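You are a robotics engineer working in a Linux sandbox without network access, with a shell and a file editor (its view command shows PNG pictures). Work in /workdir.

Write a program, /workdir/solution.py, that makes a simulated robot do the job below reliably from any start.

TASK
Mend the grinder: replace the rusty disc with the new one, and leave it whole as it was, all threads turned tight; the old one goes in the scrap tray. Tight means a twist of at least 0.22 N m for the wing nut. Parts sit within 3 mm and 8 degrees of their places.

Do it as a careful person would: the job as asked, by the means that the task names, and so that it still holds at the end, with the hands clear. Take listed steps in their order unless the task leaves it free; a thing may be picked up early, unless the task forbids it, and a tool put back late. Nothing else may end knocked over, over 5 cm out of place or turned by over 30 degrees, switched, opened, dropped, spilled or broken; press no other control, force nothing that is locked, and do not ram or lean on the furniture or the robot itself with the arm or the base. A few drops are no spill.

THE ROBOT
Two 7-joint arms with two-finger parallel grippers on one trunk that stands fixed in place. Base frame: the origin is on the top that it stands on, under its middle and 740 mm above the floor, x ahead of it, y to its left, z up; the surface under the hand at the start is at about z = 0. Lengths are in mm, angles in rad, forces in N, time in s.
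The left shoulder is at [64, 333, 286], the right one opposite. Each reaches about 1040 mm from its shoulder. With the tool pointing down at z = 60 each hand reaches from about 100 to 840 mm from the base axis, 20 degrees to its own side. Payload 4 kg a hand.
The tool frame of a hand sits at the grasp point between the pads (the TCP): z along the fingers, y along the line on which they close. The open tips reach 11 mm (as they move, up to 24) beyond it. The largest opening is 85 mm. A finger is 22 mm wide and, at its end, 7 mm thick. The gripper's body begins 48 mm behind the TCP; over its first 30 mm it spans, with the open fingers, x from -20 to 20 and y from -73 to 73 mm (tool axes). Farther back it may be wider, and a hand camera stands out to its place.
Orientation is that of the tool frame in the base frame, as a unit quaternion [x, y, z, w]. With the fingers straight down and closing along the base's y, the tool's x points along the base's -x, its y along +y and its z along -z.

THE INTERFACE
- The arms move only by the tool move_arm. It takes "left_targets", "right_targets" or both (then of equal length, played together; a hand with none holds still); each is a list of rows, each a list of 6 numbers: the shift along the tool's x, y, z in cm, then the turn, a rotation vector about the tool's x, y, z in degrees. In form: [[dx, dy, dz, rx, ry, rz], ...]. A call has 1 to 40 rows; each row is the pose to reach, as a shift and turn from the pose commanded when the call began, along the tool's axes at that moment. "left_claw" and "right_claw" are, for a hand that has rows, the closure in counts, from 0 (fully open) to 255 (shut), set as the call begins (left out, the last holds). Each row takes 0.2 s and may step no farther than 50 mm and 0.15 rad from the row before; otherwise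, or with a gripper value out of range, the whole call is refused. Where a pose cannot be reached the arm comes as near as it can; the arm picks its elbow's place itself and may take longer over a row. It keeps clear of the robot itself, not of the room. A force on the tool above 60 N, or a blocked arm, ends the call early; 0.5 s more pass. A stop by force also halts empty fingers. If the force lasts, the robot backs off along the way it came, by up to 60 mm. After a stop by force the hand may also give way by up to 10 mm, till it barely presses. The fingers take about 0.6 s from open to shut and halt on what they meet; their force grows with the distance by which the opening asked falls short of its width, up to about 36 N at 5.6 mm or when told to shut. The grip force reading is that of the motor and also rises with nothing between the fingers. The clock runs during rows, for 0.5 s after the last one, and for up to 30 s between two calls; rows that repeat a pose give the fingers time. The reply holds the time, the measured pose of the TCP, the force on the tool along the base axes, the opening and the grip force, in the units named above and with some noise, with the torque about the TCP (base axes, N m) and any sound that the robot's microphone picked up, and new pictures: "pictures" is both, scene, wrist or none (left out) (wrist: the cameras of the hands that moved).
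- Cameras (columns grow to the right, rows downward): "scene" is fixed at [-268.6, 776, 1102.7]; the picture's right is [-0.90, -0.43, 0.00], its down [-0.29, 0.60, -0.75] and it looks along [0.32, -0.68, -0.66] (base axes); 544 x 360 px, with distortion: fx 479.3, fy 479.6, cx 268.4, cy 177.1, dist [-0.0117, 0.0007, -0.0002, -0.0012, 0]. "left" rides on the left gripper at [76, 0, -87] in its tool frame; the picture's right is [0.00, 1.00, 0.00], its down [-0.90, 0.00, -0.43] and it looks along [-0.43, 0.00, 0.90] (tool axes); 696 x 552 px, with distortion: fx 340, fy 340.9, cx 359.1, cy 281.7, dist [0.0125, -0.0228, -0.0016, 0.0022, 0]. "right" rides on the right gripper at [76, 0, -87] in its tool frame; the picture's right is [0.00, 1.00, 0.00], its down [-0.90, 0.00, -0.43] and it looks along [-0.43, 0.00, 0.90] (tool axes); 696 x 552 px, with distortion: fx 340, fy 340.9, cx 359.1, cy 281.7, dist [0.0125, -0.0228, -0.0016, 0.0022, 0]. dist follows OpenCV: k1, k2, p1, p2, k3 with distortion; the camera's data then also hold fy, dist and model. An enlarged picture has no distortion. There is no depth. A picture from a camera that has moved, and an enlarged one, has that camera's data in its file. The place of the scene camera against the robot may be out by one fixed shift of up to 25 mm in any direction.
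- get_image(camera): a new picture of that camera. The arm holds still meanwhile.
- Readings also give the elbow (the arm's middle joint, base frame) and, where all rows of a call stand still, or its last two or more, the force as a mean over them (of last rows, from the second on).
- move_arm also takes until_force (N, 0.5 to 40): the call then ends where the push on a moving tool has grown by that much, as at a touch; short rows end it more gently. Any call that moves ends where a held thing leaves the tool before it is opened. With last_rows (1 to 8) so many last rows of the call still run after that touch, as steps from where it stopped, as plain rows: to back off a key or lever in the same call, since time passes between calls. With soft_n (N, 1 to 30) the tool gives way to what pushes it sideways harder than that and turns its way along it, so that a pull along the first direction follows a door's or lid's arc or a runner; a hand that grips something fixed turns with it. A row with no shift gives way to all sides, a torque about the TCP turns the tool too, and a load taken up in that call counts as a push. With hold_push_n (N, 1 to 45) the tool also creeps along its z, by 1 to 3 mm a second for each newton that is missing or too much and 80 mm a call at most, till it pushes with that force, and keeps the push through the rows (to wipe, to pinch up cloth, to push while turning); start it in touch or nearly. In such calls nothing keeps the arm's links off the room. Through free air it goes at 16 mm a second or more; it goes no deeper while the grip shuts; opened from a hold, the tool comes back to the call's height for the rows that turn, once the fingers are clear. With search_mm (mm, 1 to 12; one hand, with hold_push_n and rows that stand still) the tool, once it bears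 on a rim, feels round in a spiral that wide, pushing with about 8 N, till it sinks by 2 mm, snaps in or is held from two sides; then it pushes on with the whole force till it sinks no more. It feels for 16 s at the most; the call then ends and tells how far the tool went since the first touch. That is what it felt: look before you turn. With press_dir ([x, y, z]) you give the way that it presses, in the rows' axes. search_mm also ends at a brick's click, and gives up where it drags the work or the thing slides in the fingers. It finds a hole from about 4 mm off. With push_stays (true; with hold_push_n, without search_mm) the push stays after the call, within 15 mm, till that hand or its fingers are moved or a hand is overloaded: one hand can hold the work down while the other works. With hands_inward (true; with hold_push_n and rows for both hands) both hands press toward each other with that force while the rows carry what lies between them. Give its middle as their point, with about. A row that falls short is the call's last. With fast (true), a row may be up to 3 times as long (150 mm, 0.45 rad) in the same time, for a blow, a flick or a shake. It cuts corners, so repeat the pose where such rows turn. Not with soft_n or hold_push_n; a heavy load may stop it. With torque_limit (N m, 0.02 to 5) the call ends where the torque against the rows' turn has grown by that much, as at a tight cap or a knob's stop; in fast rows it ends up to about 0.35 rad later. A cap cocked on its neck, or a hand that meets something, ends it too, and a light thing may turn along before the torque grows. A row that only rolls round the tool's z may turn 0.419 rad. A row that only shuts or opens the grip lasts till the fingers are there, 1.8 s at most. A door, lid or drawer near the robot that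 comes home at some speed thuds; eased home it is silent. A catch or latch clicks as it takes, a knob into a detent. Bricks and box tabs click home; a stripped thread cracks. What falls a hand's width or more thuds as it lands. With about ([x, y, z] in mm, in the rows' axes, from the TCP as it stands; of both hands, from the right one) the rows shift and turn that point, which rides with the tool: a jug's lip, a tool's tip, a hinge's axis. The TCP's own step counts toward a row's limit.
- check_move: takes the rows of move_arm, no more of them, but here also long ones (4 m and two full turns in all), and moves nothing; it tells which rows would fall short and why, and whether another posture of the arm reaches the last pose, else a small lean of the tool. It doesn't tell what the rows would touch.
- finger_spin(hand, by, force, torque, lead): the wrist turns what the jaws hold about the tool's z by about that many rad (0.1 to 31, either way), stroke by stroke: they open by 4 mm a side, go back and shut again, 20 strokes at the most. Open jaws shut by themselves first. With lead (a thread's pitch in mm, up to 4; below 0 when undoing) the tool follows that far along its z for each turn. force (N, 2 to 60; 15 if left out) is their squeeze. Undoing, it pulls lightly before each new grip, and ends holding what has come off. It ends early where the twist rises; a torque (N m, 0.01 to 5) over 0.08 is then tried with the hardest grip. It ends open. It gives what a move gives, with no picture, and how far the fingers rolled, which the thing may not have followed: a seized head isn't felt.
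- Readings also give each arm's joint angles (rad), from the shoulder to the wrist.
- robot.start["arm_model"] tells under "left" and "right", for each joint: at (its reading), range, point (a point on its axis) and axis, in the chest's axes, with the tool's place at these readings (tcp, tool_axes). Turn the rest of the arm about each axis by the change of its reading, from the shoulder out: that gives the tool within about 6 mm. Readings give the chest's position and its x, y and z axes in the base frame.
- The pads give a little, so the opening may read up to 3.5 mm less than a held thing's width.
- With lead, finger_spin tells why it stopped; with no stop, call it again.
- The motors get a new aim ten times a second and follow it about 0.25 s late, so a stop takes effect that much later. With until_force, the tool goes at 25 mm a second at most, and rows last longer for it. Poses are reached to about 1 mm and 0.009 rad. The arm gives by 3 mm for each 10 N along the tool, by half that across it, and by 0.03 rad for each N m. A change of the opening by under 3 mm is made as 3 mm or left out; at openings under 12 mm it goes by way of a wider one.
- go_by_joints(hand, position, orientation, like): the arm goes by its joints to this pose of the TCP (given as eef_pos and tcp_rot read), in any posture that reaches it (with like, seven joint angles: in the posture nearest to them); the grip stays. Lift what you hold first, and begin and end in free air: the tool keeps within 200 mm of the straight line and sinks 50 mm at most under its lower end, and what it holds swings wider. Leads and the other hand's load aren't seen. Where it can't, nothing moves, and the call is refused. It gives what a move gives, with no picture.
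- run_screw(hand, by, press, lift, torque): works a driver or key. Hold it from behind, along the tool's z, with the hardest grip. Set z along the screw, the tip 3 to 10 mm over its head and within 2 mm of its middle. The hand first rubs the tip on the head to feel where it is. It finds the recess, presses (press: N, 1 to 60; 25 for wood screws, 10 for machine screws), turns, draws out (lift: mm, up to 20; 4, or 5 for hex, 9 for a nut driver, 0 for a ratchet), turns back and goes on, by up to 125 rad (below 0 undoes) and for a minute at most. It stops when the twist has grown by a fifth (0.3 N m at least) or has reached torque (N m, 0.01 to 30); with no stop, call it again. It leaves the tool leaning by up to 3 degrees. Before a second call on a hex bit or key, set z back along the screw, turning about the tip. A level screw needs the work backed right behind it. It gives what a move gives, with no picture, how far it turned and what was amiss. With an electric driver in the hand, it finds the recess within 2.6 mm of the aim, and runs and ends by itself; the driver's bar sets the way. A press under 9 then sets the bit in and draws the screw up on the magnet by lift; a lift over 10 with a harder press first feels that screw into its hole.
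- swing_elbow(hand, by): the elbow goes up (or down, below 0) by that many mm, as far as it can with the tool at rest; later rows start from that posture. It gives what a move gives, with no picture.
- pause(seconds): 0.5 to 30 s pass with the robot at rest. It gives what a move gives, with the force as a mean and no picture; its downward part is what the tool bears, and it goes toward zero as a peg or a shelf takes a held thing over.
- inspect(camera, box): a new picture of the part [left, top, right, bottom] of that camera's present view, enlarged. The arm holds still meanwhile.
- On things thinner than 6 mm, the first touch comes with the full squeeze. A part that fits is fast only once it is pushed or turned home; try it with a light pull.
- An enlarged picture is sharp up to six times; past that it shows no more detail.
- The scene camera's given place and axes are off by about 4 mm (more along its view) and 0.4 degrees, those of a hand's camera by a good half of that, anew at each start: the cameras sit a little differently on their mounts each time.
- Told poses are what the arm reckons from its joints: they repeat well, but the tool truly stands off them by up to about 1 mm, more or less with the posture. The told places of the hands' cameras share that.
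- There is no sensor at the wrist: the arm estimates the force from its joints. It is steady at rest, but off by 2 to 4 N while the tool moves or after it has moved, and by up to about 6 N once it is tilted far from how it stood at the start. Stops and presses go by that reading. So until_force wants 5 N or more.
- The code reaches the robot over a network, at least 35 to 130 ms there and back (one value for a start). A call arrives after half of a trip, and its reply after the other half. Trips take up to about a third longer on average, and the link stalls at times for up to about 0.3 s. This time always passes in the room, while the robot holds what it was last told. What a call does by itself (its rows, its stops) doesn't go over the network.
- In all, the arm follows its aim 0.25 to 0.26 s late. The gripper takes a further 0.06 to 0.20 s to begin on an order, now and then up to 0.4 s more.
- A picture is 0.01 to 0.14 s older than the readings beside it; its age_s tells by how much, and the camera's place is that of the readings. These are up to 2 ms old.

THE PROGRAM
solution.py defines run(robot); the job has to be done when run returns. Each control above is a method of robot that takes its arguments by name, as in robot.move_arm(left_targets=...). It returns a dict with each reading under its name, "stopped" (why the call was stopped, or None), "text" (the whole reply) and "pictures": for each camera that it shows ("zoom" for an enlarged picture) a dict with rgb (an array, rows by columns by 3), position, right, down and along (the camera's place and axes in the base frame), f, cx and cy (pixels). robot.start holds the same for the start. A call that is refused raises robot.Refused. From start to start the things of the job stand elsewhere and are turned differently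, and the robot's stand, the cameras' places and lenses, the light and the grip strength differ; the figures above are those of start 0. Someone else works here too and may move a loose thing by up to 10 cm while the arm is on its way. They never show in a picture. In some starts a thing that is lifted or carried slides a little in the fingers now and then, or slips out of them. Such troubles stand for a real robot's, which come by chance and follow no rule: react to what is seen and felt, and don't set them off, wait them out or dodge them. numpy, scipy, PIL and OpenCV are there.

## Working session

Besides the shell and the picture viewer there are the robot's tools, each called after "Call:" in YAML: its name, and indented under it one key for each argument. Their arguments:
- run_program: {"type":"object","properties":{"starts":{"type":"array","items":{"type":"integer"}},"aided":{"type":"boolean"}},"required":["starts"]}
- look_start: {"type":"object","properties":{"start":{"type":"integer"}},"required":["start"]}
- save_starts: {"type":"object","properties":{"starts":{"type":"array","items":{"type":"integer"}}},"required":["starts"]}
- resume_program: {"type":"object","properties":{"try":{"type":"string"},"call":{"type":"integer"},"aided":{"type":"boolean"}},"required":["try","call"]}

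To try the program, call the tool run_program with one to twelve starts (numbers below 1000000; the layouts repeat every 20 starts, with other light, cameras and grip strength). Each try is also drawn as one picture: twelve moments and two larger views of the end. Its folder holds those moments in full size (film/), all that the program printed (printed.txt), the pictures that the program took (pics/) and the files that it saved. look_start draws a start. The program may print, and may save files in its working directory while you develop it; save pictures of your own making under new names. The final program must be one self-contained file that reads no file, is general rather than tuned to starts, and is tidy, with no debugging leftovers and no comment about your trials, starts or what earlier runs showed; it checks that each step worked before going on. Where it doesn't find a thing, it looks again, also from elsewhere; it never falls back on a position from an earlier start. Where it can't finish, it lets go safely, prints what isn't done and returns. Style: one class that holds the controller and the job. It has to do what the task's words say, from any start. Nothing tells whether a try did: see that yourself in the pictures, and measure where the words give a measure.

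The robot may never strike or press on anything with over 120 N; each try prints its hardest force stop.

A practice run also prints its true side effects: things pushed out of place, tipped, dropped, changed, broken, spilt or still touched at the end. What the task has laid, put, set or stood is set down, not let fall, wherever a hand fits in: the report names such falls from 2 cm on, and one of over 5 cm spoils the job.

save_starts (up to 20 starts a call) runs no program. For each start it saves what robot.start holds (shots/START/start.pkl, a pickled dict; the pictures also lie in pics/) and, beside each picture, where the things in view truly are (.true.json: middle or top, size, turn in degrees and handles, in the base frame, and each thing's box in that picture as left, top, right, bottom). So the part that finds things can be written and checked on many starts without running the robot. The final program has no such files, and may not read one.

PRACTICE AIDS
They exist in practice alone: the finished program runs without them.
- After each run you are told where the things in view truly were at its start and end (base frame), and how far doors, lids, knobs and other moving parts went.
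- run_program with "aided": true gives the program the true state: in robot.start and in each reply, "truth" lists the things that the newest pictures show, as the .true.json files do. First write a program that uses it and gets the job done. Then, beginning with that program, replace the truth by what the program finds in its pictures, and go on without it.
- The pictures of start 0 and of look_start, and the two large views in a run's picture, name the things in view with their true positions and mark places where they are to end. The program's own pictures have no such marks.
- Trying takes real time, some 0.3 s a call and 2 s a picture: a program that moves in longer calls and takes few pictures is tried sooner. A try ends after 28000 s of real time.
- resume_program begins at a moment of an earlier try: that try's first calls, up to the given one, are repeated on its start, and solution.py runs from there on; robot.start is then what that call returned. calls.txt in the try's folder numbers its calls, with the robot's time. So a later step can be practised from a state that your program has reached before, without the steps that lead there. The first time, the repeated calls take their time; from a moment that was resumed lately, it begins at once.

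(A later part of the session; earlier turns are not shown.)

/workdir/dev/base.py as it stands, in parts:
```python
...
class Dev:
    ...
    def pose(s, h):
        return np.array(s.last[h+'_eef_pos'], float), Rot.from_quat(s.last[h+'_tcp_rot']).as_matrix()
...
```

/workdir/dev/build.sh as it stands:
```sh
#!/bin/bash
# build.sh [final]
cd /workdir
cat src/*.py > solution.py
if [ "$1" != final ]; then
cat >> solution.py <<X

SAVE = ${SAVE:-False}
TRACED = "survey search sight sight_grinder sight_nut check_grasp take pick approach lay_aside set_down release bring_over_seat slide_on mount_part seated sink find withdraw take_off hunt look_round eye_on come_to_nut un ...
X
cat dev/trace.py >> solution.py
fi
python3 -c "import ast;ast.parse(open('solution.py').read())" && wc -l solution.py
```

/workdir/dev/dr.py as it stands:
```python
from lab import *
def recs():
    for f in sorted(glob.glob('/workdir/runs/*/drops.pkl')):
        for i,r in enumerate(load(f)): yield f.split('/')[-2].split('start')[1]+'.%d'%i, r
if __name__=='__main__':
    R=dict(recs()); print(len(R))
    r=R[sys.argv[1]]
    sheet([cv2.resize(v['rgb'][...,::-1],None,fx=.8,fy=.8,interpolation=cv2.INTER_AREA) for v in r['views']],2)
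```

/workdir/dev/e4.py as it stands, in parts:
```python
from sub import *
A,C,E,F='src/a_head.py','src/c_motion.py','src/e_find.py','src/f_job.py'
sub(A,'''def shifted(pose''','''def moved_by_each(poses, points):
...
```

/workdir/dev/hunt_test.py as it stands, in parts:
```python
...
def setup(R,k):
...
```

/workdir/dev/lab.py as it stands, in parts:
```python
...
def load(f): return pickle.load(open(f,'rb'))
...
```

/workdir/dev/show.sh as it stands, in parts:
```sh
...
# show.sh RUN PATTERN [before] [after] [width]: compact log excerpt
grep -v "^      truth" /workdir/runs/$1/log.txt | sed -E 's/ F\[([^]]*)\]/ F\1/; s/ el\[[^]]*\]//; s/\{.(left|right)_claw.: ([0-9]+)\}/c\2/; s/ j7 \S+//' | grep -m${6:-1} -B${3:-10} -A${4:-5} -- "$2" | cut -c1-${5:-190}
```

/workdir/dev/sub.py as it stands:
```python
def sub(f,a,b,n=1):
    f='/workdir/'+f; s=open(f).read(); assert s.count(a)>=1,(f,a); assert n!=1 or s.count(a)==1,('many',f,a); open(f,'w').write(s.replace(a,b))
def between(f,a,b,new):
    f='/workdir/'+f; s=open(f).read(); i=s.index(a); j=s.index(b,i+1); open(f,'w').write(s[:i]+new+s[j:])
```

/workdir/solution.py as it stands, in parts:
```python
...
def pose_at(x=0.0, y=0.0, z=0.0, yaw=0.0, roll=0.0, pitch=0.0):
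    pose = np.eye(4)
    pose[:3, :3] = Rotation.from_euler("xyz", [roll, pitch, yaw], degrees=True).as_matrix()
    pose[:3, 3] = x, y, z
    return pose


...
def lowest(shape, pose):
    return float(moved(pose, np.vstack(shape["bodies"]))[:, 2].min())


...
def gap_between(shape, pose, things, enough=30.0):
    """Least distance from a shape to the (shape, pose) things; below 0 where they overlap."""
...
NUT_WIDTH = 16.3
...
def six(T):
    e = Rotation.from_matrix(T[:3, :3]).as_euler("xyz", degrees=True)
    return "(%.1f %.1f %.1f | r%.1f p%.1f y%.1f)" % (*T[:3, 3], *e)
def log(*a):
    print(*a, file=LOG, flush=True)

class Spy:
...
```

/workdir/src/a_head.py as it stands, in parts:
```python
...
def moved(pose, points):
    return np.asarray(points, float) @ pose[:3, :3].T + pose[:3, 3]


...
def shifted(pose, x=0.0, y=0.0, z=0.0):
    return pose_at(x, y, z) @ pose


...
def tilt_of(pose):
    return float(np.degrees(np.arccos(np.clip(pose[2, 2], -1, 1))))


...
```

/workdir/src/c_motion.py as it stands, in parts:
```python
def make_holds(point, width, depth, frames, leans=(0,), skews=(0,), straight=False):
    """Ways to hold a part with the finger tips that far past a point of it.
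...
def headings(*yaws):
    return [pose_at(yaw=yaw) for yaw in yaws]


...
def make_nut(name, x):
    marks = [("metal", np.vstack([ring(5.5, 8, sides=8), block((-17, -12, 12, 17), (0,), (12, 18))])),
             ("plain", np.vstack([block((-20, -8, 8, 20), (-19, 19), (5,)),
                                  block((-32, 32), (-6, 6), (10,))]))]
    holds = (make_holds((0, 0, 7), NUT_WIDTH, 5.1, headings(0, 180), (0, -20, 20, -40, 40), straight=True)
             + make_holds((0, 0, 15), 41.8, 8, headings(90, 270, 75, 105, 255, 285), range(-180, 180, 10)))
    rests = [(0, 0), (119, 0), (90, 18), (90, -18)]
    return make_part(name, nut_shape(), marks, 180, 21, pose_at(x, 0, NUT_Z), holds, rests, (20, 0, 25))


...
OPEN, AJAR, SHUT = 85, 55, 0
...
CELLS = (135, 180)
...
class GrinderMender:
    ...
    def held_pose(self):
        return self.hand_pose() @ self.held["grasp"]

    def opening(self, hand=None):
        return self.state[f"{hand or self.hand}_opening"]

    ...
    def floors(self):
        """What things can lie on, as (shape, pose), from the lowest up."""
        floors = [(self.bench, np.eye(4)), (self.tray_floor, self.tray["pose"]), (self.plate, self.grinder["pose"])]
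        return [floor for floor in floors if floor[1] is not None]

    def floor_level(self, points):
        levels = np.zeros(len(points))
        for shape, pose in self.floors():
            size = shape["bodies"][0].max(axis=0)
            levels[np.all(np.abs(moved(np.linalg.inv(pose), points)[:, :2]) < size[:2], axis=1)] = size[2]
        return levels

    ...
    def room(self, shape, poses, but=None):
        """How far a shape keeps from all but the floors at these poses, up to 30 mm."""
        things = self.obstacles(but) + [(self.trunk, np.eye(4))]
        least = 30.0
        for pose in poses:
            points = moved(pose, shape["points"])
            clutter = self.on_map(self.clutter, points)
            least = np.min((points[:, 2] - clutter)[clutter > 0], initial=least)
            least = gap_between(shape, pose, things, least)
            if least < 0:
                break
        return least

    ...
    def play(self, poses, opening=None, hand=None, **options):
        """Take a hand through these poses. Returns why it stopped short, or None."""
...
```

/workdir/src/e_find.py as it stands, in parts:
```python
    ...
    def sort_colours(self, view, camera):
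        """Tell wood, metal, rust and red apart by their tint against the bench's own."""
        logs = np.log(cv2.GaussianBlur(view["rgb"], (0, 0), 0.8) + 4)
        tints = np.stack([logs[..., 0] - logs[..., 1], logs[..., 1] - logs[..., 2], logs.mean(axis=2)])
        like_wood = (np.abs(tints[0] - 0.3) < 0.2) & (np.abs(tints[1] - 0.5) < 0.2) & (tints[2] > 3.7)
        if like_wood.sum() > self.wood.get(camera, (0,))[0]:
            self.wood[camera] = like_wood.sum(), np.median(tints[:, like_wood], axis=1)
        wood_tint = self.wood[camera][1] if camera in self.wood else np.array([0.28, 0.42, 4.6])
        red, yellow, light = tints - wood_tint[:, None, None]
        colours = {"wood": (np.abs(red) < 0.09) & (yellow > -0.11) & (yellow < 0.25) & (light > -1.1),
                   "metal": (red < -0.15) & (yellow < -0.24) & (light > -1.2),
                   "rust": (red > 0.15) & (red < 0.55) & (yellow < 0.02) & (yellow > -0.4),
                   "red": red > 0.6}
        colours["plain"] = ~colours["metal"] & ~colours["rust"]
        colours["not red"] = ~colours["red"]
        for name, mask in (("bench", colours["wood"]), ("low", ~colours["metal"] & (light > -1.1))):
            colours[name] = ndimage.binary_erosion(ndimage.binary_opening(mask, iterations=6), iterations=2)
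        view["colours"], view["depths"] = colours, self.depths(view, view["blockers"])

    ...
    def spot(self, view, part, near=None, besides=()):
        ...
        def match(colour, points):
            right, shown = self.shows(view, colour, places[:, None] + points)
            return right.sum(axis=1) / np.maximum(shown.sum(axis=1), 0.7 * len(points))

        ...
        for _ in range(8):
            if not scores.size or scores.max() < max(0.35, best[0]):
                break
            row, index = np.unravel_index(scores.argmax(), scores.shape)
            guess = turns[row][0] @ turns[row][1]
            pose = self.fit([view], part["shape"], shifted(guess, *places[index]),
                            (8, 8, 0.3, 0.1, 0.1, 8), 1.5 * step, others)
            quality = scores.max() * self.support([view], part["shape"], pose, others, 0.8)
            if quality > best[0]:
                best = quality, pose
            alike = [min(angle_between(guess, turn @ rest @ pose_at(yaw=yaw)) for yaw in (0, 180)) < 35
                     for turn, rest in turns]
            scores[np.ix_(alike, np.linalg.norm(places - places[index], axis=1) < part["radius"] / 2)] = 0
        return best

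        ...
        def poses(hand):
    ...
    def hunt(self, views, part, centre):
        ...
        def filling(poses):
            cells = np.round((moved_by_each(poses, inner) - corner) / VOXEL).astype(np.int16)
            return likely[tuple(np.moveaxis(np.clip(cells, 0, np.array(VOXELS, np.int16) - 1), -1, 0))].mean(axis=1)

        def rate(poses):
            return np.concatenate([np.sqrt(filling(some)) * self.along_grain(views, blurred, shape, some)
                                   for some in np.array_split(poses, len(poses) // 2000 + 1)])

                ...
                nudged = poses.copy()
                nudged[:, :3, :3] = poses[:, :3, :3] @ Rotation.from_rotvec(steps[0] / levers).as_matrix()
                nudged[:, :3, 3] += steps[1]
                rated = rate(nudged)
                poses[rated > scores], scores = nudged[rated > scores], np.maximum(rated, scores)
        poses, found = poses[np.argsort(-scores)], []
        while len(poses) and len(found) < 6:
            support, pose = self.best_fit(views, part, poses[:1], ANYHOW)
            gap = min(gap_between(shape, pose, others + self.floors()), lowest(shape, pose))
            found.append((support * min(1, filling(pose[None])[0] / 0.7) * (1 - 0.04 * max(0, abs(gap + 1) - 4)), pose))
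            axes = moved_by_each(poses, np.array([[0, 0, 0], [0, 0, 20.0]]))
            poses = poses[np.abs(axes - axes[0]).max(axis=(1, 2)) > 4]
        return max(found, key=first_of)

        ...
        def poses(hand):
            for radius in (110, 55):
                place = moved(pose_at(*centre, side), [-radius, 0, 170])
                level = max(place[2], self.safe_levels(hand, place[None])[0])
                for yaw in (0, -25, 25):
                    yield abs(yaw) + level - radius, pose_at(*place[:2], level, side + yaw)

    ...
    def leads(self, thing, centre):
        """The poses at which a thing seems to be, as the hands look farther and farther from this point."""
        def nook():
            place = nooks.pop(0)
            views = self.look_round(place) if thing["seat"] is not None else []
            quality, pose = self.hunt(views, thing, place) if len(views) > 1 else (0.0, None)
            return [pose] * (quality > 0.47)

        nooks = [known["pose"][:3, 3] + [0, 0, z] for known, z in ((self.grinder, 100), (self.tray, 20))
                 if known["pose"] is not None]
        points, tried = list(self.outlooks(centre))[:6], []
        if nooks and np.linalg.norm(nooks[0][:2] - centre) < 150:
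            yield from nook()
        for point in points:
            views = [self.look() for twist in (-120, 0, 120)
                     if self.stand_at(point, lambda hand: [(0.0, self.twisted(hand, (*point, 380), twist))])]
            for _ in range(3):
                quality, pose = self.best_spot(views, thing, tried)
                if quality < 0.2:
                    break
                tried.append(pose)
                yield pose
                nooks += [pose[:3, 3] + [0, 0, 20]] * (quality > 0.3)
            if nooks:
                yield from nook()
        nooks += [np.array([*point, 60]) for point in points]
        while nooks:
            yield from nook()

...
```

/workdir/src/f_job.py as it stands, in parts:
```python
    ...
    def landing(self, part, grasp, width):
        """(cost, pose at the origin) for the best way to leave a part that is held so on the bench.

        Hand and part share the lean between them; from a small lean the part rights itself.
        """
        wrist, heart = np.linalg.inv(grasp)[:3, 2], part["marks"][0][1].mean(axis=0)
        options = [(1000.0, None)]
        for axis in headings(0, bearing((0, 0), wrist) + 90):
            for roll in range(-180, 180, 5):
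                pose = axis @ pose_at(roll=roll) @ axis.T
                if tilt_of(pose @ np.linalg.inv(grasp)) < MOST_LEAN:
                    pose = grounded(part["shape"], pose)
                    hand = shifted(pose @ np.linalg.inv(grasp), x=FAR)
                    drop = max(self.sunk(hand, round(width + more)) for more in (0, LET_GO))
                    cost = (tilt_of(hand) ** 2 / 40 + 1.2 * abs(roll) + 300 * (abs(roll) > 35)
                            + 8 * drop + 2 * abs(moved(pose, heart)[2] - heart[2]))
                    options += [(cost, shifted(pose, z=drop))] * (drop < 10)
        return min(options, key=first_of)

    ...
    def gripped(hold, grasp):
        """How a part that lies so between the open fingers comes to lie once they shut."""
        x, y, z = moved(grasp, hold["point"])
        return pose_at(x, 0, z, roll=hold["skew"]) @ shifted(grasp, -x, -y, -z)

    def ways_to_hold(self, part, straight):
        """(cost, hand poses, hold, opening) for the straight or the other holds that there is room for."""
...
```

View /workdir/dev/t.png

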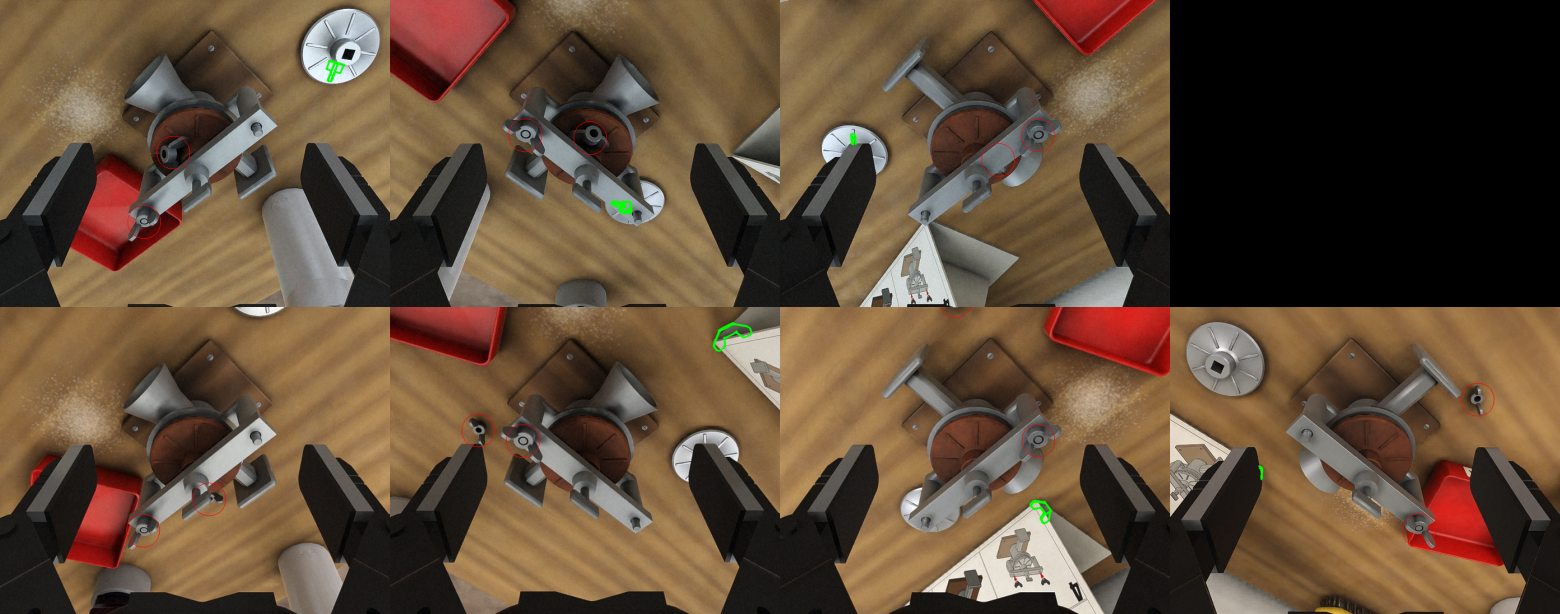

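```bash
cd /workdir/dev && cat > e5.py <<'EOF'
from sub import *
E='src/e_find.py'
sub(E,'''                   "metal": (red < -0.15) & (yellow < -0.24) & (light > -1.2),
''','''                   "metal": (red < -0.13) & (yellow < -0.21) & (light > -2.0),
''')
sub(E,'''            found.append((support * min(1, filling(pose[None])[0] / 0.7) * (1 - 0.04 * max(0, abs(gap + 1) - 4)), pose))
''','''            found.append((support * min(1, rate(pose[None])[0] / 0.36) * (1 - 0.04 * max(0, abs(gap + 1) - 4)), pose))
''')
EOF
python3 e5.py; export OMP_NUM_THREADS=1 OPENBLAS_NUM_THREADS=1; time python3 hunt_test.py 54.0 50.0 51.0 53.0 53.1 44.0 44.1 42.2 47.0 65.0 58.0 46.0 48.0 63.0 65.3 47.4 51.3 48.5 56.2 53.3 59.0 41.0 65.4 41.5; cat det.py | head -30
```

```text
54.0n 0.83 | 50.0n 0.81 | 51.0n 0.26 - | 53.0n 0.33 - | 53.1n 0.38 - | 44.0n 0.21 - | 44.1n 0.67 BAD(3.5, 0) [-141, -33, 8]t0 | 42.2b 0.34 - | 47.0n 0.79 | 65.0n 0.74 | 58.0n 0.81 | 46.0n 0.76 | 48.0n 0.66 | 63.0n 0.63 | 65.3d 0.56 | 47.4d 0.55 | 51.3d 0.57 | 48.5d 0.61 | 56.2d 0.69 | 53.3d 0.61 | 59.0n 0.23 - | 41.0n 0.24 - | 65.4d 0.54 | 41.5d 0.60 | from lab import *
for s in range(int(sys.argv[1]),int(sys.argv[2])):
    m=mender(s); T=truth(s); t0=time.time()
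    views=[m.look(c) for c in ("left","right","scene")]; t1=time.time()
    out=[]
    for th,name in ((m.grinder,'pressure bridge'),(m.new,'new disc'),(m.tray,'scrap tray')):
        o=name[-6:]+':'
        for v in views:
            q,p=m.spot(v,th)
            if p is None: o+='      -      '
            elif name in T: o+=' %.2f/%3.0f/%3.0f'%(q,np.linalg.norm(p[:2,3]-T[name]['centre'][:2]),wrapped(yaw_of(p)-T[name]['yaw'],180) if th is not m.new else 0)
            else: o+=' %.2f/  ?/  ?'%q
        out.append(o)
    print(s,' | '.join(out),'%.1f %.1f'%(t1-t0,time.time()-t1))
real	2m1.626s
user	3m53.735s
sys	0m2.038s
```

```bash
cd /workdir/dev && sed -i 's/(quality > 0.47)/(quality > 0.43)/' ../src/e_find.py && export OMP_NUM_THREADS=1 OPENBLAS_NUM_THREADS=1; (python3 det.py 0 10 > d1.txt &  python3 det.py 30 40 > d2.txt; wait); cut -c1-170 d1.txt d2.txt | sed 's/  */ /g'; cat > holds_test.py <<'EOF'
from hunt_test import *
out=load('hunt_out.pkl')
def hj(k):
    pose=out[k]
    if pose is None: return ''
    m,part,views,r=setup(R,k)
    m.clutter=np.zeros(CELLS); part['pose']=pose; part['lost']=False
    t0=time.time()
    a=m.ways_to_hold(part,True); 
    if a: return f"{k}{part['kind'][0]} S{min(map(first_of,a)):.0f}"
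    b=m.ways_to_hold(part,False)
    where=f"{k}{part['kind'][0]} {np.round(moved(np.linalg.inv(r['G']),pose[:3,3])).astype(int).tolist()}t{tilt_of(pose):.0f}"
    if not b: return where+' NONE'
    w=min(b,key=first_of); hold=w[2]
    l=m.landing(part,m.gripped(hold,np.linalg.inv(w[1][1])@pose),hold['width'])
    return where+f" n{len(b)} c{w[0]:.0f} w{hold['width']} lean{tilt_of(w[1][1]):.0f} land{tilt_of(l[1]) if l[1] is not None else -1:.0f} {time.time()-t0:.0f}s"
if __name__=='__main__':
    from multiprocessing import Pool
    with Pool(2) as p:
        for line in p.imap(hj,sys.argv[1:] or list(out)):
            if line: print(line,end=' | ',flush=True)
EOF
python3 holds_test.py
```

```text
0 bridge: 0.54/ 1/ -0 0.61/ 1/ -0 0.51/ 40/ -1 | w disc: 0.73/ 1/ 0 0.63/ 2/ 0 0.59/ 31/ 0 | p tray: 0.57/ 2/ -0 0.58/ 1/ -0 0.42/ 18/ -4 0.3 2.0
1 bridge: - 0.74/ 1/ 0 0.45/ 33/ 0 | w disc: 0.21/207/ 0 0.76/ 1/ 0 0.72/ 40/ 0 | p tray: - - 0.66/ 27/ 0 0.2 1.4
2 bridge: 0.64/ 2/ -0 0.53/ 1/ -0 0.36/ 23/ 1 | w disc: 0.70/ 2/ 0 0.77/ 1/ 0 0.28/ 15/ 0 | p tray: - 0.21/ 4/ -0 0.53/ 28/ 1 0.2 1.8
3 bridge: 0.45/ 2/ 0 0.59/ 2/ 0 0.30/ 45/ -0 | w disc: 0.69/ 1/ 0 0.42/ 4/ 0 0.77/ 41/ 0 | p tray: 0.58/ 1/ 0 0.31/ 11/ 3 0.46/ 37/ 1 0.2 3.0
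4 bridge: 0.65/ 1/ 0 0.67/ 1/ -0 0.35/ 32/ -2 | w disc: 0.52/ 1/ 0 0.70/ 0/ 0 0.79/ 31/ 0 | p tray: 0.27/ 1/ 0 - 0.57/ 25/ 0 0.2 1.7
5 bridge: 0.78/ 1/ 0 0.60/ 2/ -0 0.57/ 11/ 0 | w disc: 0.37/ 15/ 0 0.84/ 1/ 0 0.30/241/ 0 | p tray: - 0.57/ 4/ -0 0.69/ 9/ 0 0.2 2.1
6 bridge: 0.69/ 1/ -0 0.52/ 2/ -0 0.45/ 27/ 1 | w disc: 0.73/ 0/ 0 0.77/ 2/ 0 0.85/ 21/ 0 | p tray: - 0.20/ 27/-90 0.30/ 16/-24 0.2 1.9
7 bridge: - - 0.30/ 14/ 1 | w disc: 0.15/303/ 0 0.70/ 1/ 0 0.24/404/ 0 | p tray: - - 0.38/ 17/ -0 0.2 1.7
8 bridge: 0.76/ 1/ -0 0.71/ 2/ -0 0.45/ 13/ 0 | w disc: 0.18/396/ 0 0.23/554/ 0 0.92/ 8/ 0 | p tray: 0.53/ 1/ -0 0.32/ 2/ -0 0.62/ 15/ -0 0.2 2.4
9 bridge: 0.75/ 0/ 0 0.68/ 1/ 0 0.45/ 5/ 1 | w disc: 0.53/ 1/ 0 0.74/ 1/ 0 0.89/ 3/ 0 | p tray: 0.60/ 1/ -0 0.23/ 24/ 89 0.66/ 8/ 0 0.2 2.0
30 bridge: 0.67/ 1/ -0 0.39/ 1/ -0 0.58/ 12/ 0 | w disc: 0.77/ 1/ 0 0.84/ 1/ 0 0.65/ 16/ 0 | p tray: 0.43/ 1/ 0 0.27/ 1/ 0 0.56/ 5/ 0 0.2 2.0
31 bridge: 0.69/ 1/ 0 - 0.32/ 14/ 0 | w disc: 0.77/ 2/ 0 0.73/ 2/ 0 0.90/ 18/ 0 | p tray: - - - 0.2 1.3
32 bridge: 0.58/ 1/ 0 0.38/ 2/ -0 0.28/ 6/ -1 | w disc: 0.62/ 3/ 0 0.76/ 1/ 0 0.73/ 8/ 0 | p tray: 0.36/ 1/ 0 0.23/ 30/-89 0.65/ 7/ 1 0.2 2.4
33 bridge: 0.59/ 2/ -0 0.43/ 1/ -0 0.37/ 8/ -0 | w disc: 0.61/ 2/ 0 0.68/ 2/ 0 0.65/ 7/ 0 | p tray: 0.35/ 2/ -0 - 0.62/ 11/ 1 0.2 2.2
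34 bridge: 0.62/ 2/ -0 0.43/ 1/ 0 0.32/ 15/ -0 | w disc: 0.76/ 1/ 0 0.15/226/ 0 0.81/ 12/ 0 | p tray: 0.64/ 3/ 0 - - 0.2 1.6
35 bridge: 0.67/ 1/ 0 0.49/ 1/ -0 0.61/ 11/ 0 | w disc: 0.47/ 1/ 0 0.78/ 1/ 0 0.88/ 8/ 0 | p tray: - 0.08/100/ 52 0.58/ 14/ 0 0.2 1.8
36 bridge: 0.76/ 2/ 0 0.72/ 1/ 0 0.66/ 14/ 0 | w disc: 0.15/352/ 0 0.20/548/ 0 0.93/ 11/ 0 | p tray: - - 0.58/ 18/ 1 0.2 1.9
37 bridge: 0.56/ 0/ 0 0.38/ 1/ -0 0.50/ 7/ -1 | w disc: 0.75/ 2/ 0 0.80/ 0/ 0 0.81/ 5/ 0 | p tray: 0.38/ 1/ -0 - 0.48/ 2/ -0 0.2 1.7
38 bridge: 0.77/ 1/ 0 0.64/ 1/ 0 0.28/ 30/ 0 | w disc: 0.17/350/ 0 0.74/ 1/ 0 0.78/ 29/ 0 | p tray: 0.61/ 1/ 0 0.43/ 5/ 0 0.18/121/ 22 0.2 2.2
39 bridge: 0.70/ 1/ -0 0.46/ 2/ -0 0.44/ 22/ 1 | w disc: 0.60/ 1/ 0 0.83/ 1/ 0 0.82/ 19/ 0 | p tray: 0.48/ 1/ -0 0.55/ 3/ -0 0.58/ 24/ -0 0.2 1.7
40.0n [82, 19, 24]t145 NONE | 40.1n [83, 18, 24]t145 NONE | multiprocessing.pool.RemoteTraceback: 
"""
Traceback (most recent call last):
  File "/workdir/dev/holds_test.py", line 11, in hj
    b=m.ways_to_hold(part,False)
  File "<string>", line 1387, in ways_to_hold
  File "<string>", line 1357, in landing
TypeError: can't multiply sequence by non-int of type 'numpy.bool'
"""

The above exception was the direct cause of the following exception:

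Traceback (most recent call last):
  File "/workdir/dev/holds_test.py", line 20, in <module>
    for line in p.imap(hj,sys.argv[1:] or list(out)):
                ~~~~~~^^^^^^^^^^^^^^^^^^^^^^^^^^^^^^
TypeError: can't multiply sequence by non-int of type 'numpy.bool'
```

```bash
cd /workdir/dev && cat > e6.py <<'EOF'
from sub import *
E,F='src/e_find.py','src/f_job.py'
sub(F,'''                    options += [(cost, shifted(pose, z=drop))] * (drop < 10)
''','''                    if drop < 10:
                        options.append((cost, shifted(pose, z=drop)))
''')
sub(E,'''            return [pose] * (quality > 0.43)
''','''            return [pose] if quality > 0.43 else []
''')
sub(E,'''                nooks += [pose[:3, 3] + [0, 0, 20]] * (quality > 0.3)
''','''                if quality > 0.3:
                    nooks.append(np.array([*pose[:2, 3], 30]))
''')
sub(E,'''            if quality > best[0]:
                best = quality, pose
''','''            best = max(best, (quality * (0.9 if tilt_of(guess) else 1), pose), key=first_of)
''')
EOF
python3 e6.py; export OMP_NUM_THREADS=1 OPENBLAS_NUM_THREADS=1; python3 holds_test.py
```

```text
40.0n [82, 19, 24]t145 NONE | 40.1n [83, 18, 24]t145 NONE | 41.1n [-113, 94, 12]t119 n10 c660 w41.8 lean1 land90 1s | 41.2b S0 | 41.3b [138, -70, 11]t89 n15 c319 w32 lean59 land0 1s | 41.5d [-110, -116, 27]t179 n1 c443 w8.5 lean54 land35 0s | 42.0n S0 | 42.1n S0 | 43.0n S0 | 45.0n S0 | 45.1n [70, 1, 148]t49 n16 c262 w16.3 lean9 land10 2s | 45.2n [69, 1, 148]t49 n14 c262 w16.3 lean9 land10 2s | 45.3b S0 | 46.0n [39, -40, 13]t1 n1 c387 w41.8 lean61 land35 2s | 46.1n [155, -69, 8]t89 n18 c303 w41.8 lean19 land35 1s | 46.2b S0 | 46.3b [-86, 120, 12]t90 n30 c295 w32 lean30 land30 2s | 48.0n [106, -74, 9]t88 n2 c634 w41.8 lean12 land75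 1s | 48.1n S43 | 48.2b S0 | 48.3b S0 | 48.4b [108, 99, 50]t153 n14 c747 w24 lean3 land155 1s | 48.5d S0 | 48.6d S0 | 48.7d [177, -138, 30]t179 n8 c440 w8.5 lean53 land35 0s | 49.0n S49 | 49.1n S57 | 49.2b S0 | 49.3b S0 | 49.4b [-84, -30, 27]t119 n2 c417 w11 lean30 land35 1s | 51.1n [-65, -141, 7]t92 n3 c467 w41.8 lean3 land35 1s | 51.2b [87, -102, 11]t90 n24 c303 w32 lean30 land30 1s | 51.3d S0 | 52.0n [61, -87, -2]t1 n3 c381 w41.8 lean50 land25 1s | 52.1n S10 | 52.2n [61, -86, -1]t2 n11 c321 w41.8 lean21 land0 2s | 53.2b [116, 53, 25]t116 n9 c411 w11 lean27 land35 1s | 53.3d [83, -77, 29]t179 n8 c439 w8.5 lean53 land35 0s | 47.0n [8, 24, 108]t1 n2 c424 w41.8 lean59 land35 2s | 47.1n [10, 24, 109]t1 n2 c423 w41.8 lean59 land35 2s | 47.2b [-109, 86, 8]t9 n8 c311 w32 lean23 land0 3s | 47.4d S89 | 50.1n S0 | 50.2d S18 | 55.0n S7 | 55.1n S6 | 55.2b S92 | 56.0n [14, -28, 109]t0 n7 c274 w41.8 lean10 land0 2s | 56.1n S74 | 56.2d S18 | 57.0n [-113, -75, 12]t119 n8 c408 w41.8 lean29 land35 1s | 57.1n [-112, -75, 12]t118 n9 c403 w41.8 lean28 land35 1s | 58.0n [-8, 32, 107]t1 n28 c258 w41.8 lean10 land0 3s | 60.0n S48 | 60.1n [-142, -52, -1]t1 n19 c200 w41.8 lean1 land0 2s | 60.2b S0 | 63.0n [121, 63, 12]t117 n1 c449 w41.8 lean57 land35 0s | 64.0n [-16, -37, 108]t1 NONE | 64.1n [-47, -6, 142]t0 n64 c200 w41.8 lean0 land0 4s | 64.2b S0 | 65.0n [-10, -24, 108]t2 NONE | 65.1n [29, -8, 141]t1 n78 c206 w41.8 lean1 land0 5s | 65.2b S15 | 65.3d [16, 97, 44]t71 n24 c266 w29.7 lean32 land0 1s | 65.4d S2 | 
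```

```bash
cd /workdir/dev && cat > e7.py <<'EOF'
from sub import *
C,E,F='src/c_motion.py','src/e_find.py','src/f_job.py'
sub(C,'''             + make_holds((0, 0, 15), 41.8, 8, headings(90, 270, 75, 105, 255, 285), range(-180, 180, 10)))
''','''             + make_holds((0, 0, 15), 41.8, 8, headings(90, 270, 75, 105, 255, 285), range(-180, 180, 10))
             + make_holds((0, 0, 7), NUT_WIDTH, 6, headings(0, 180), range(60, 301, 15))
             + make_holds((0, 0, 11), 21.5, 5, [pose_at(roll=90), pose_at(roll=-90)], range(-180, 180, 15)))
''')
sub(F,'''1.2 * abs(roll) + 300 * (abs(roll) > 35)''','''(roll ** 2 / 15 if abs(roll) < 36 else 300 + abs(roll))''')
sub(E,'''            gap = min(gap_between(shape, pose, others + self.floors()), lowest(shape, pose))
            found.append((support * min(1, rate(pose[None])[0] / 0.36) * (1 - 0.04 * max(0, abs(gap + 1) - 4)), pose))
''','''            points = moved(pose, shape["points"])
            afloat = np.min(points[:, 2] - self.floor_level(points))
            gap = min(gap_between(shape, pose, others), afloat)
            quality = support * min(1, rate(pose[None])[0] / 0.36) * (1 - 0.04 * max(0, abs(gap + 1) - 4))
            found.append((quality, shifted(pose, z=-afloat) if abs(afloat) < 4 else pose))
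''')
EOF
python3 e7.py; export OMP_NUM_THREADS=1 OPENBLAS_NUM_THREADS=1; python3 holds_test.py 40.0 41.1 46.0 48.0 52.0 63.0 64.0 65.0 57.0 46.1 41.5
cat > inject.py <<'EOF'


# ---- experiment: let parts slip at random points of their way
class Slippery(Traced):
    armed = True
    def follow(self, poses, opening=None, hand=None):
        part = self.held
        if not part: self.armed = True
        if part and self.armed and len(poses) > 3 and hand in (None, self.hand) and np.linalg.norm(poses[-1][:3, 3] - self.aim[self.hand][:3, 3]) > 50 and part["straight"]:
            self.armed = False
            key = part["name"]
            if self.rng.random() < CHANCE[part["kind"]] and self.drops.get(key, 0) < 2:
                self.drops[key] = self.drops.get(key, 0) + 1
                n = int(self.rng.integers(1, len(poses)))
                super().follow(poses[:n])
                log("INJECT", key, six(self.held_pose()), "in grinder", six(np.linalg.inv(self.grinder["pose"]) @ self.held_pose()))
                print("drop", key, np.round(self.held_pose()[:3, 3]).astype(int).tolist(), "t", self.robot.clock)
                self.play([self.aim[self.hand]] * 4, self.opening() + 8)
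                self.play([self.aim[self.hand]], SHUT)
        return super().follow(poses, opening, hand)

CHANCE = {"nut": 0.5, "bridge": 0.6, "disc": 0.6}
def run(robot):
    t = time.time()
    m = Slippery(Spy(robot))
    m.rng = np.random.default_rng(int(abs(robot.start["left_eef_pos"][0] * 1000 + robot.start["right_eef_pos"][1] * 77)) % 100000)
    m.drops = {}
    try:
        m.run()
    except Exception:
        log(traceback.format_exc()); print(traceback.format_exc()[-700:])
    print("t", m.robot.clock, "calls", m.robot.n, "real", round(time.time() - t))
EOF
cd ..; dev/build.sh; cat dev/inject.py >> solution.py
```

```text
40.0n [82, 19, 24]t145 NONE | 41.1n [-113, 94, 12]t119 n10 c641 w41.8 lean1 land100 1s | 46.0n [39, -40, 13]t1 n1 c393 w41.8 lean61 land15 2s | 48.0n [106, -74, 9]t88 n2 c619 w41.8 lean12 land75 1s | 52.0n [61, -87, -2]t1 n4 c379 w41.8 lean50 land15 1s | 63.0n [121, 63, 12]t117 n1 c455 w41.8 lean57 land15 0s | 64.0n [-16, -37, 108]t1 NONE | 65.0n [-10, -24, 108]t2 NONE | 57.0n [-113, -75, 12]t119 n8 c440 w41.8 lean29 land30 1s | 46.1n [155, -69, 8]t89 n27 c312 w41.8 lean29 land15 2s | 41.5d [-110, -116, 27]t179 n1 c469 w8.5 lean54 land30 0s | 1975 solution.py
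```

Call:
run_program:
  starts: [66,67]
  aided: true

```text
start 66: the program ran to its end; ended at 2427 s after 1330 calls; force stops 0; side effects: none; picture: runs/020_start66/film.png
truly, at the start (base frame, mm): new disc middle [442.0, -208.0, 14.0], turned 7.0 degrees; pressure bridge middle [290.0, -64.0, 153.0], turned -45.0 degrees; wing nut middle [239.0, -13.0, 152.0], turned -45.0 degrees; wing nut middle [341.0, -115.0, 152.0], turned -45.0 degrees; rusty disc middle [290.0, -64.0, 114.0], turned -45.0 degrees; scrap tray top [102.0, 104.0, 4.0], turned -47.0 degrees; leaflet middle [661.0, -106.0, 133.0], turned -33.0 degrees
truly, at the end (base frame, mm): new disc middle [290.0, -64.0, 114.0], turned 45.0 degrees; pressure bridge middle [290.0, -63.0, 153.0], turned -45.0 degrees; wing nut middle [239.0, -13.0, 152.0], turned -28.0 degrees; wing nut middle [341.0, -115.0, 152.0], turned 75.0 degrees; rusty disc middle [99.0, 108.0, 18.0], turned -50.0 degrees; scrap tray top [102.0, 104.0, 4.0], turned -47.0 degrees; scrap tray middle [102.0, 104.0, 20.0], turned -47.0 degrees
drop second wing nut [272, 5, 192] t 378.8
Trouble: the second wing nut slipped out of the fingers.
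drop first wing nut [329, -182, 157] t 615.2
Trouble: the first wing nut slipped out of the fingers.
Trouble: the first wing nut is not where it should be.
Trouble: the first wing nut is not where it should be.
Trouble: the first wing nut is not where it should be.
Trouble: the first wing nut is not where it should be.
drop first wing nut [336, -166, 166] t 913.5
Trouble: the first wing nut slipped out of the fingers.
Trouble: the first wing nut slipped out of the fingers.
Trouble: the second wing nut is not where it should be.
Trouble: the arm did not get through (stopped in row 20 (left hand): the arm was blocked (upper arm on something outside); the commanded pose is now the measured one).
Trouble: the arm did not get through (stopped in row 19 (left hand): the arm was blocked (upper arm on something outside); the commanded pose is now the measured one).
Trouble: the arm did not get through (stopped in row 9 (left hand): the arm was blocked (upper arm on something outside); the commanded pose is now the measured one).
Trouble: the arm did not get through (stopped in row 8 (left hand): the arm was blocked (upper arm on something outside); the commanded pose is now the measured one).
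Trouble: the arm did not get through (stopped in row 8 (left hand): the arm was blocked (upper arm on something outside); the commanded pose is now the measured one).
Trouble: the arm did not get through (stopped in row 8 (left hand): the arm was blocked; the commanded pose is now the measured one).
Trouble: the second wing nut slipped out of the fingers.
drop second wing nut [242, -10, 191] t 1614.7
Trouble: the second wing nut slipped out of the fingers.
Trouble: the second wing nut is not where it should be.
Trouble: the second wing nut is not where it should be.
Trouble: the second wing nut slipped out of the fingers.
Trouble: the second wing nut slipped out of the fingers.
The grinder is mended.
t 2426.8 calls 1330 real 2958

start 67: the program ran to its end; ended at 557 s after 275 calls; force stops 0; side effects: mill plate old was dropped, not set down; picture: runs/020_start67/film.png
truly, at the start (base frame, mm): new disc middle [260.0, -316.0, 14.0], turned 72.0 degrees; pressure bridge middle [219.0, -64.0, 153.0], turned -45.0 degrees; wing nut middle [168.0, -13.0, 152.0], turned -45.0 degrees; wing nut middle [270.0, -115.0, 152.0], turned -45.0 degrees; rusty disc middle [219.0, -64.0, 114.0], turned -45.0 degrees; scrap tray top [93.0, 125.0, 4.0], turned -42.0 degrees; leaflet middle [592.0, -97.0, 133.0], turned -33.0 degrees
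truly, at the end (base frame, mm): new disc middle [260.0, -316.0, 14.0], turned 72.0 degrees; pressure bridge middle [443.0, -263.0, 23.0], turned -3.0 degrees; wing nut middle [300.0, 81.0, 11.0], turned 12.0 degrees; wing nut middle [341.0, -181.0, 11.0], turned -42.0 degrees; rusty disc middle [118.0, 43.0, 54.0], turned -51.0 degrees; scrap tray top [86.0, 130.0, 4.0], turned -44.0 degrees; scrap tray middle [86.0, 130.0, 20.0], turned -44.0 degrees; scrubbing brush middle [252.0, 398.0, 42.0], turned -39.0 degrees
Trouble: the first wing nut slipped out of the fingers.
drop bridge [441, -263, 84] t 431.8
Trouble: the bridge slipped out of the fingers.
drop rusty disc [106, 58, 133] t 485.8
Trouble: the rusty disc slipped out of the fingers.
Trouble: neither hand gets at the rusty disc.
Trouble: neither hand gets at the rusty disc.
Trouble: neither hand gets at the rusty disc.
Trouble: neither hand gets at the rusty disc.
Trouble: neither hand gets at the rusty disc.
Trouble: neither hand gets at the rusty disc.
Trouble: neither hand gets at the rusty disc.
Trouble: neither hand gets at the rusty disc.
Trouble: neither hand gets at the rusty disc.
Trouble: neither hand gets at the rusty disc.
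Trouble: neither hand gets at the rusty disc.
Trouble: neither hand gets at the rusty disc.
Trouble: neither hand gets at the rusty disc.
Trouble: neither hand gets at the rusty disc.
Trouble: neither hand gets at the rusty disc.
Trouble: neither hand gets at the rusty disc.
Trouble: neither hand gets at the rusty disc.
Trouble: neither hand gets at the rusty disc.
Trouble: neither hand gets at the rusty disc.
Trouble: neither hand gets at the rusty disc.
Trouble: neither hand gets at the rusty disc.
Trouble: neither hand gets at the rusty disc.
Trouble: neither hand gets at the rusty disc.
Trouble: neither hand gets at the rusty disc.
Trouble: neither hand gets at the rusty disc.
Trouble: neither hand gets at the rusty disc.
Trouble: neither hand gets at the rusty disc.
Trouble: neither hand gets at the rusty disc.
Trouble: neither hand gets at the rusty disc.
Trouble: neither hand gets at the rusty disc.
Trouble: neither hand gets at the rusty disc.
Trouble: neither hand gets at the rusty disc.
Trouble: neither hand gets at the rusty disc.
Trouble: neither hand gets at the rusty disc.
Trouble: neither hand gets at the rusty disc.
Trouble: neither hand gets at the rusty disc.
Trouble: neither hand gets at the rusty disc.
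Trouble: neither hand gets at the rusty disc.
Not done: scrap the rusty disc; fit the new disc; fit the bridge; tighten the first wing nut; tighten the second wing nut.
t 557.2 calls 275 real 659
```

```bash
cd /workdir && cat > dev/story.sh <<'EOF'
#!/bin/bash
# story.sh RUN from to : high-level lines between call numbers
awk -v a=$2 -v b=$3 '{ if (match($0,/#[0-9]+/)) n=substr($0,RSTART+1,RLENGTH-1)+0; if (n>=a && n<=b) print }' /workdir/runs/$1/log.txt | grep -v "^      truth" | if [ -n "$4" ]; then grep -E "$4"; else cat; fi | sed -E 's/ F\[([^]]*)\]/ F\1/; s/\{.(left|right)_claw.: ([0-9]+)\}/c\2/; s/ j7 \S+//; s/ Tz\S+//; s/(first|second) wing nut/nut/; s/^ +/ /; s/\{.until_force.: ([0-9]+)\}/uf\1/' | if [ -z "$EL" ]; then sed -E 's/ el\[[^]]*\]//'; else cat; fi | cut -c1-${5:-150}
EOF
chmod +x dev/story.sh; dev/story.sh 020_start66 0 2000 "^(INJECT|find|take_off|fasten|mount_part|scrap|hunt|set_down|!! (pick|set_down|lay_aside|find|bring|come|unscrew|start_nut))|hold " 125
```

```text
take_off t14.4 #16 nut
set_down t196.2 #79 (300.0 -240.0 0.0 | r0.0 p0.0 y177.9)
take_off t207.4 #86 nut
INJECT nut (271.9 4.7 192.2 | r0.3 p-0.5 y-51.3) in grinder (-61.9 34.4 192.2 | r0.3 p-0.5 y-6.3)
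!! lay_aside: the nut slipped out of the fingers
find t388.1 #151 nut
hunt t408.6 #169  nut 
take_off t426.1 #172 bridge
 hold (291.3 -63.4 179.8 | r0.0 p0.0 y-45.0) 7.7 True
set_down t453.2 #196 (380.0 -400.0 0.0 | r0.0 p0.0 y-147.1)
scrap t464.5 #203 rusty disc
 hold (290.6 -63.4 139.2 | r0.0 p0.0 y135.0) 29.7 True
set_down t496.0 #230 (101.2 105.2 4.0 | r0.0 p0.0 y-49.5)
mount_part t507.2 #237 new disc
 hold (443.0 -208.8 38.1 | r-0.0 p-0.0 y-143.9) 29.7 True
mount_part t550.4 #275 bridge
 hold (379.0 -400.1 49.1 | r0.0 p-0.0 y-147.3) 7.7 True
fasten t591.3 #312 nut
 hold (299.5 -240.9 25.8 | r-0.1 p0.0 y178.2) 16.3 True
INJECT nut (328.8 -181.7 156.9 | r0.1 p0.2 y-113.8) in grinder (110.4 -56.9 156.9 | r0.1 p0.2 y-68.8)
!! bring_over_seat: the nut slipped out of the fingers
!! start_nut: the nut slipped out of the fingers
find t624.7 #334 nut
hunt t645.9 #354  nut 
fasten t664.5 #357 nut
 hold (328.5 -181.7 26.2 | r0.2 p0.1 y-130.8) 16.3 True
!! pick: the nut is not where it should be
!! start_nut: the nut is not where it should be
find t683.4 #371 nut
hunt t702.8 #389  nut 
fasten t720.9 #392 nut
 hold (328.7 -181.7 26.1 | r0.0 p0.3 y-130.8) 16.3 True
!! pick: the nut is not where it should be
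!! start_nut: the nut is not where it should be
find t740.6 #407 nut
hunt t760.5 #425  nut 
fasten t779.5 #428 nut
 hold (328.4 -181.6 26.2 | r0.2 p0.2 y-130.8) 16.3 True
!! pick: the nut is not where it should be
!! start_nut: the nut is not where it should be
find t796.7 #440 nut
hunt t816.1 #458  nut 
fasten t834.9 #461 nut
 hold (328.7 -181.6 26.2 | r0.0 p0.2 y-130.9) 16.3 True
!! pick: the nut is not where it should be
!! start_nut: the nut is not where it should be
find t853.1 #474 nut
hunt t872.5 #492  nut 
fasten t891.9 #495 nut
 hold (328.3 -181.8 26.2 | r0.2 p0.5 y-130.8) 16.3 True
INJECT nut (336.0 -166.3 166.5 | r0.1 p-0.3 y-108.0) in grinder (104.6 -40.9 166.5 | r0.1 p-0.3 y-63.1)
!! bring_over_seat: the nut slipped out of the fingers
!! start_nut: the nut slipped out of the fingers
find t922.7 #518 nut
hunt t942.1 #536  nut 
fasten t961.2 #539 nut
 hold (322.2 -160.6 29.3 | r14.9 p26.8 y-45.2) 41.8 False
set_down t989.7 #556 (300.0 -240.0 4.2 | r28.9 p-8.3 y-162.6)
!! set_down: the nut slipped out of the fingers
!! lay_aside: the nut slipped out of the fingers
!! start_nut: the nut slipped out of the fingers
find t1004.6 #561 nut
fasten t1037.0 #573 nut
 hold (304.7 -295.4 26.0 | r0.1 p0.0 y178.1) 16.3 True
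fasten t1213.4 #642 nut
 hold (299.1 105.8 23.8 | r-0.5 p9.9 y-178.1) 41.8 False
set_down t1245.3 #661 (360.0 100.0 22.2 | r151.2 p-8.6 y-2.2)
 hold (358.0 101.1 27.0 | r0.0 p3.0 y-179.8) 21.5 False
set_down t1283.1 #685 (360.0 100.0 8.4 | r74.6 p-13.6 y42.6)
 hold (376.9 83.5 23.5 | r-0.1 p9.0 y-54.7) 41.8 False
set_down t1327.7 #716 (400.0 140.0 8.4 | r85.0 p-0.0 y69.5)
 hold (415.7 130.4 25.0 | r3.1 p10.0 y-19.3) 41.8 False
!! pick: the nut is not where it should be
!! start_nut: the nut is not where it should be
find t1362.7 #737 nut
!! find: the arm did not get through (stopped in row 20 (left hand): the arm was blocked (upper arm on something outside); th
find t1402.6 #752 nut
!! find: the arm did not get through (stopped in row 19 (left hand): the arm was blocked (upper arm on something outside); th
find t1409.6 #757 nut
fasten t1434.9 #769 nut
 hold (404.7 117.0 22.2 | r-0.1 p39.0 y-107.6) 41.8 False
!! lay_aside: the arm did not get through (stopped in row 9 (left hand): the arm was blocked (upper arm on something outside)
!! start_nut: the arm did not get through (stopped in row 9 (left hand): the arm was blocked (upper arm on something outside)
!! lay_aside: the arm did not get through (stopped in row 9 (left hand): the arm was blocked; the commanded pose is now the m
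!! lay_aside: the arm did not get through (stopped in row 8 (left hand): the arm was blocked (upper arm on something outside)
!! lay_aside: the arm did not get through (stopped in row 8 (left hand): the arm was blocked; the commanded pose is now the m
!! lay_aside: the arm did not get through (stopped in row 8 (left hand): the arm was blocked (upper arm on something outside)
!! lay_aside: the arm did not get through (stopped in row 8 (left hand): the arm was blocked; the commanded pose is now the m
!! lay_aside: the arm did not get through (stopped in row 8 (left hand): the arm was blocked; the commanded pose is now the m
!! lay_aside: the arm did not get through (stopped in row 9 (left hand): the held thing left the tool; the commanded pose is 
find t1566.7 #837 nut
fasten t1597.3 #849 nut
 hold (367.3 65.9 26.0 | r0.0 p0.1 y-116.3) 16.3 True
INJECT nut (241.6 -10.0 190.9 | r0.3 p0.2 y32.7) in grinder (-73.1 4.1 190.9 | r0.3 p0.2 y77.6)
!! bring_over_seat: the nut slipped out of the fingers
!! start_nut: the nut slipped out of the fingers
find t1623.8 #867 nut
hunt t1645.2 #889  nut 
fasten t1659.7 #892 nut
 hold (402.8 73.8 33.2 | r-1.1 p1.5 y-150.8) 16.3 False
set_down t1684.8 #907 (380.0 80.0 20.8 | r160.0 p0.0 y8.8)
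 hold (380.5 76.7 23.5 | r0.0 p9.0 y-80.8) 41.8 False
 hold (382.8 75.4 23.5 | r0.0 p8.9 y-80.6) 41.8 False
set_down t1740.0 #946 (400.0 140.0 8.4 | r85.0 p-0.3 y71.7)
 hold (414.4 129.9 25.0 | r3.1 p10.0 y-17.7) 41.8 False
!! pick: the nut is not where it should be
!! start_nut: the nut is not where it should be
find t1777.8 #972 nut
fasten t1807.5 #984 nut
 hold (344.3 148.5 23.8 | r-0.1 p18.9 y171.3) 41.8 False
set_down t1842.4 #1007 (400.0 140.0 8.1 | r75.0 p-0.1 y70.1)
 hold (418.5 131.9 22.8 | r-0.0 p-0.9 y-19.0) 41.8 False
set_down t1881.3 #1036 (380.0 140.0 8.4 | r90.0 p-1.5 y72.5)
 hold (401.8 135.3 24.7 | r-3.5 p30.0 y-22.3) 41.8 False
!! pick: the nut is not where it should be
!! start_nut: the nut is not where it should be
find t1915.4 #1056 nut
fasten t1951.3 #1071 nut
 hold (379.6 156.8 22.8 | r0.1 p1.0 y-150.7) 41.8 False
set_down t1982.9 #1096 (380.0 80.0 9.5 | r100.0 p0.4 y7.9)
 hold (384.2 63.2 24.2 | r3.1 p-0.0 y96.6) 41.8 False
!! lay_aside: the nut slipped out of the fingers
!! start_nut: the nut slipped out of the fingers
find t2032.8 #1129 nut
fasten t2061.4 #1141 nut
 hold (362.2 160.7 22.8 | r-0.0 p0.9 y-147.0) 41.8 False
set_down t2083.7 #1158 (360.0 160.0 9.5 | r100.0 p0.7 y105.7)
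 hold (378.4 165.3 22.8 | r0.0 p1.1 y-164.8) 41.8 False
set_down t2121.0 #1183 (380.0 80.0 9.5 | r100.0 p2.2 y8.2)
 hold (378.4 64.9 24.2 | r-3.1 p-0.1 y97.7) 41.8 False
!! lay_aside: the nut slipped out of the fingers
!! start_nut: the nut slipped out of the fingers
find t2166.0 #1215 nut
fasten t2194.3 #1229 nut
 hold (397.1 193.6 24.2 | r3.0 p-0.1 y138.2) 41.8 False
set_down t2224.6 #1248 (480.0 160.0 4.2 | r30.0 p-1.4 y110.2)
 hold (478.7 159.8 25.8 | r0.1 p0.0 y111.9) 16.3 True
```

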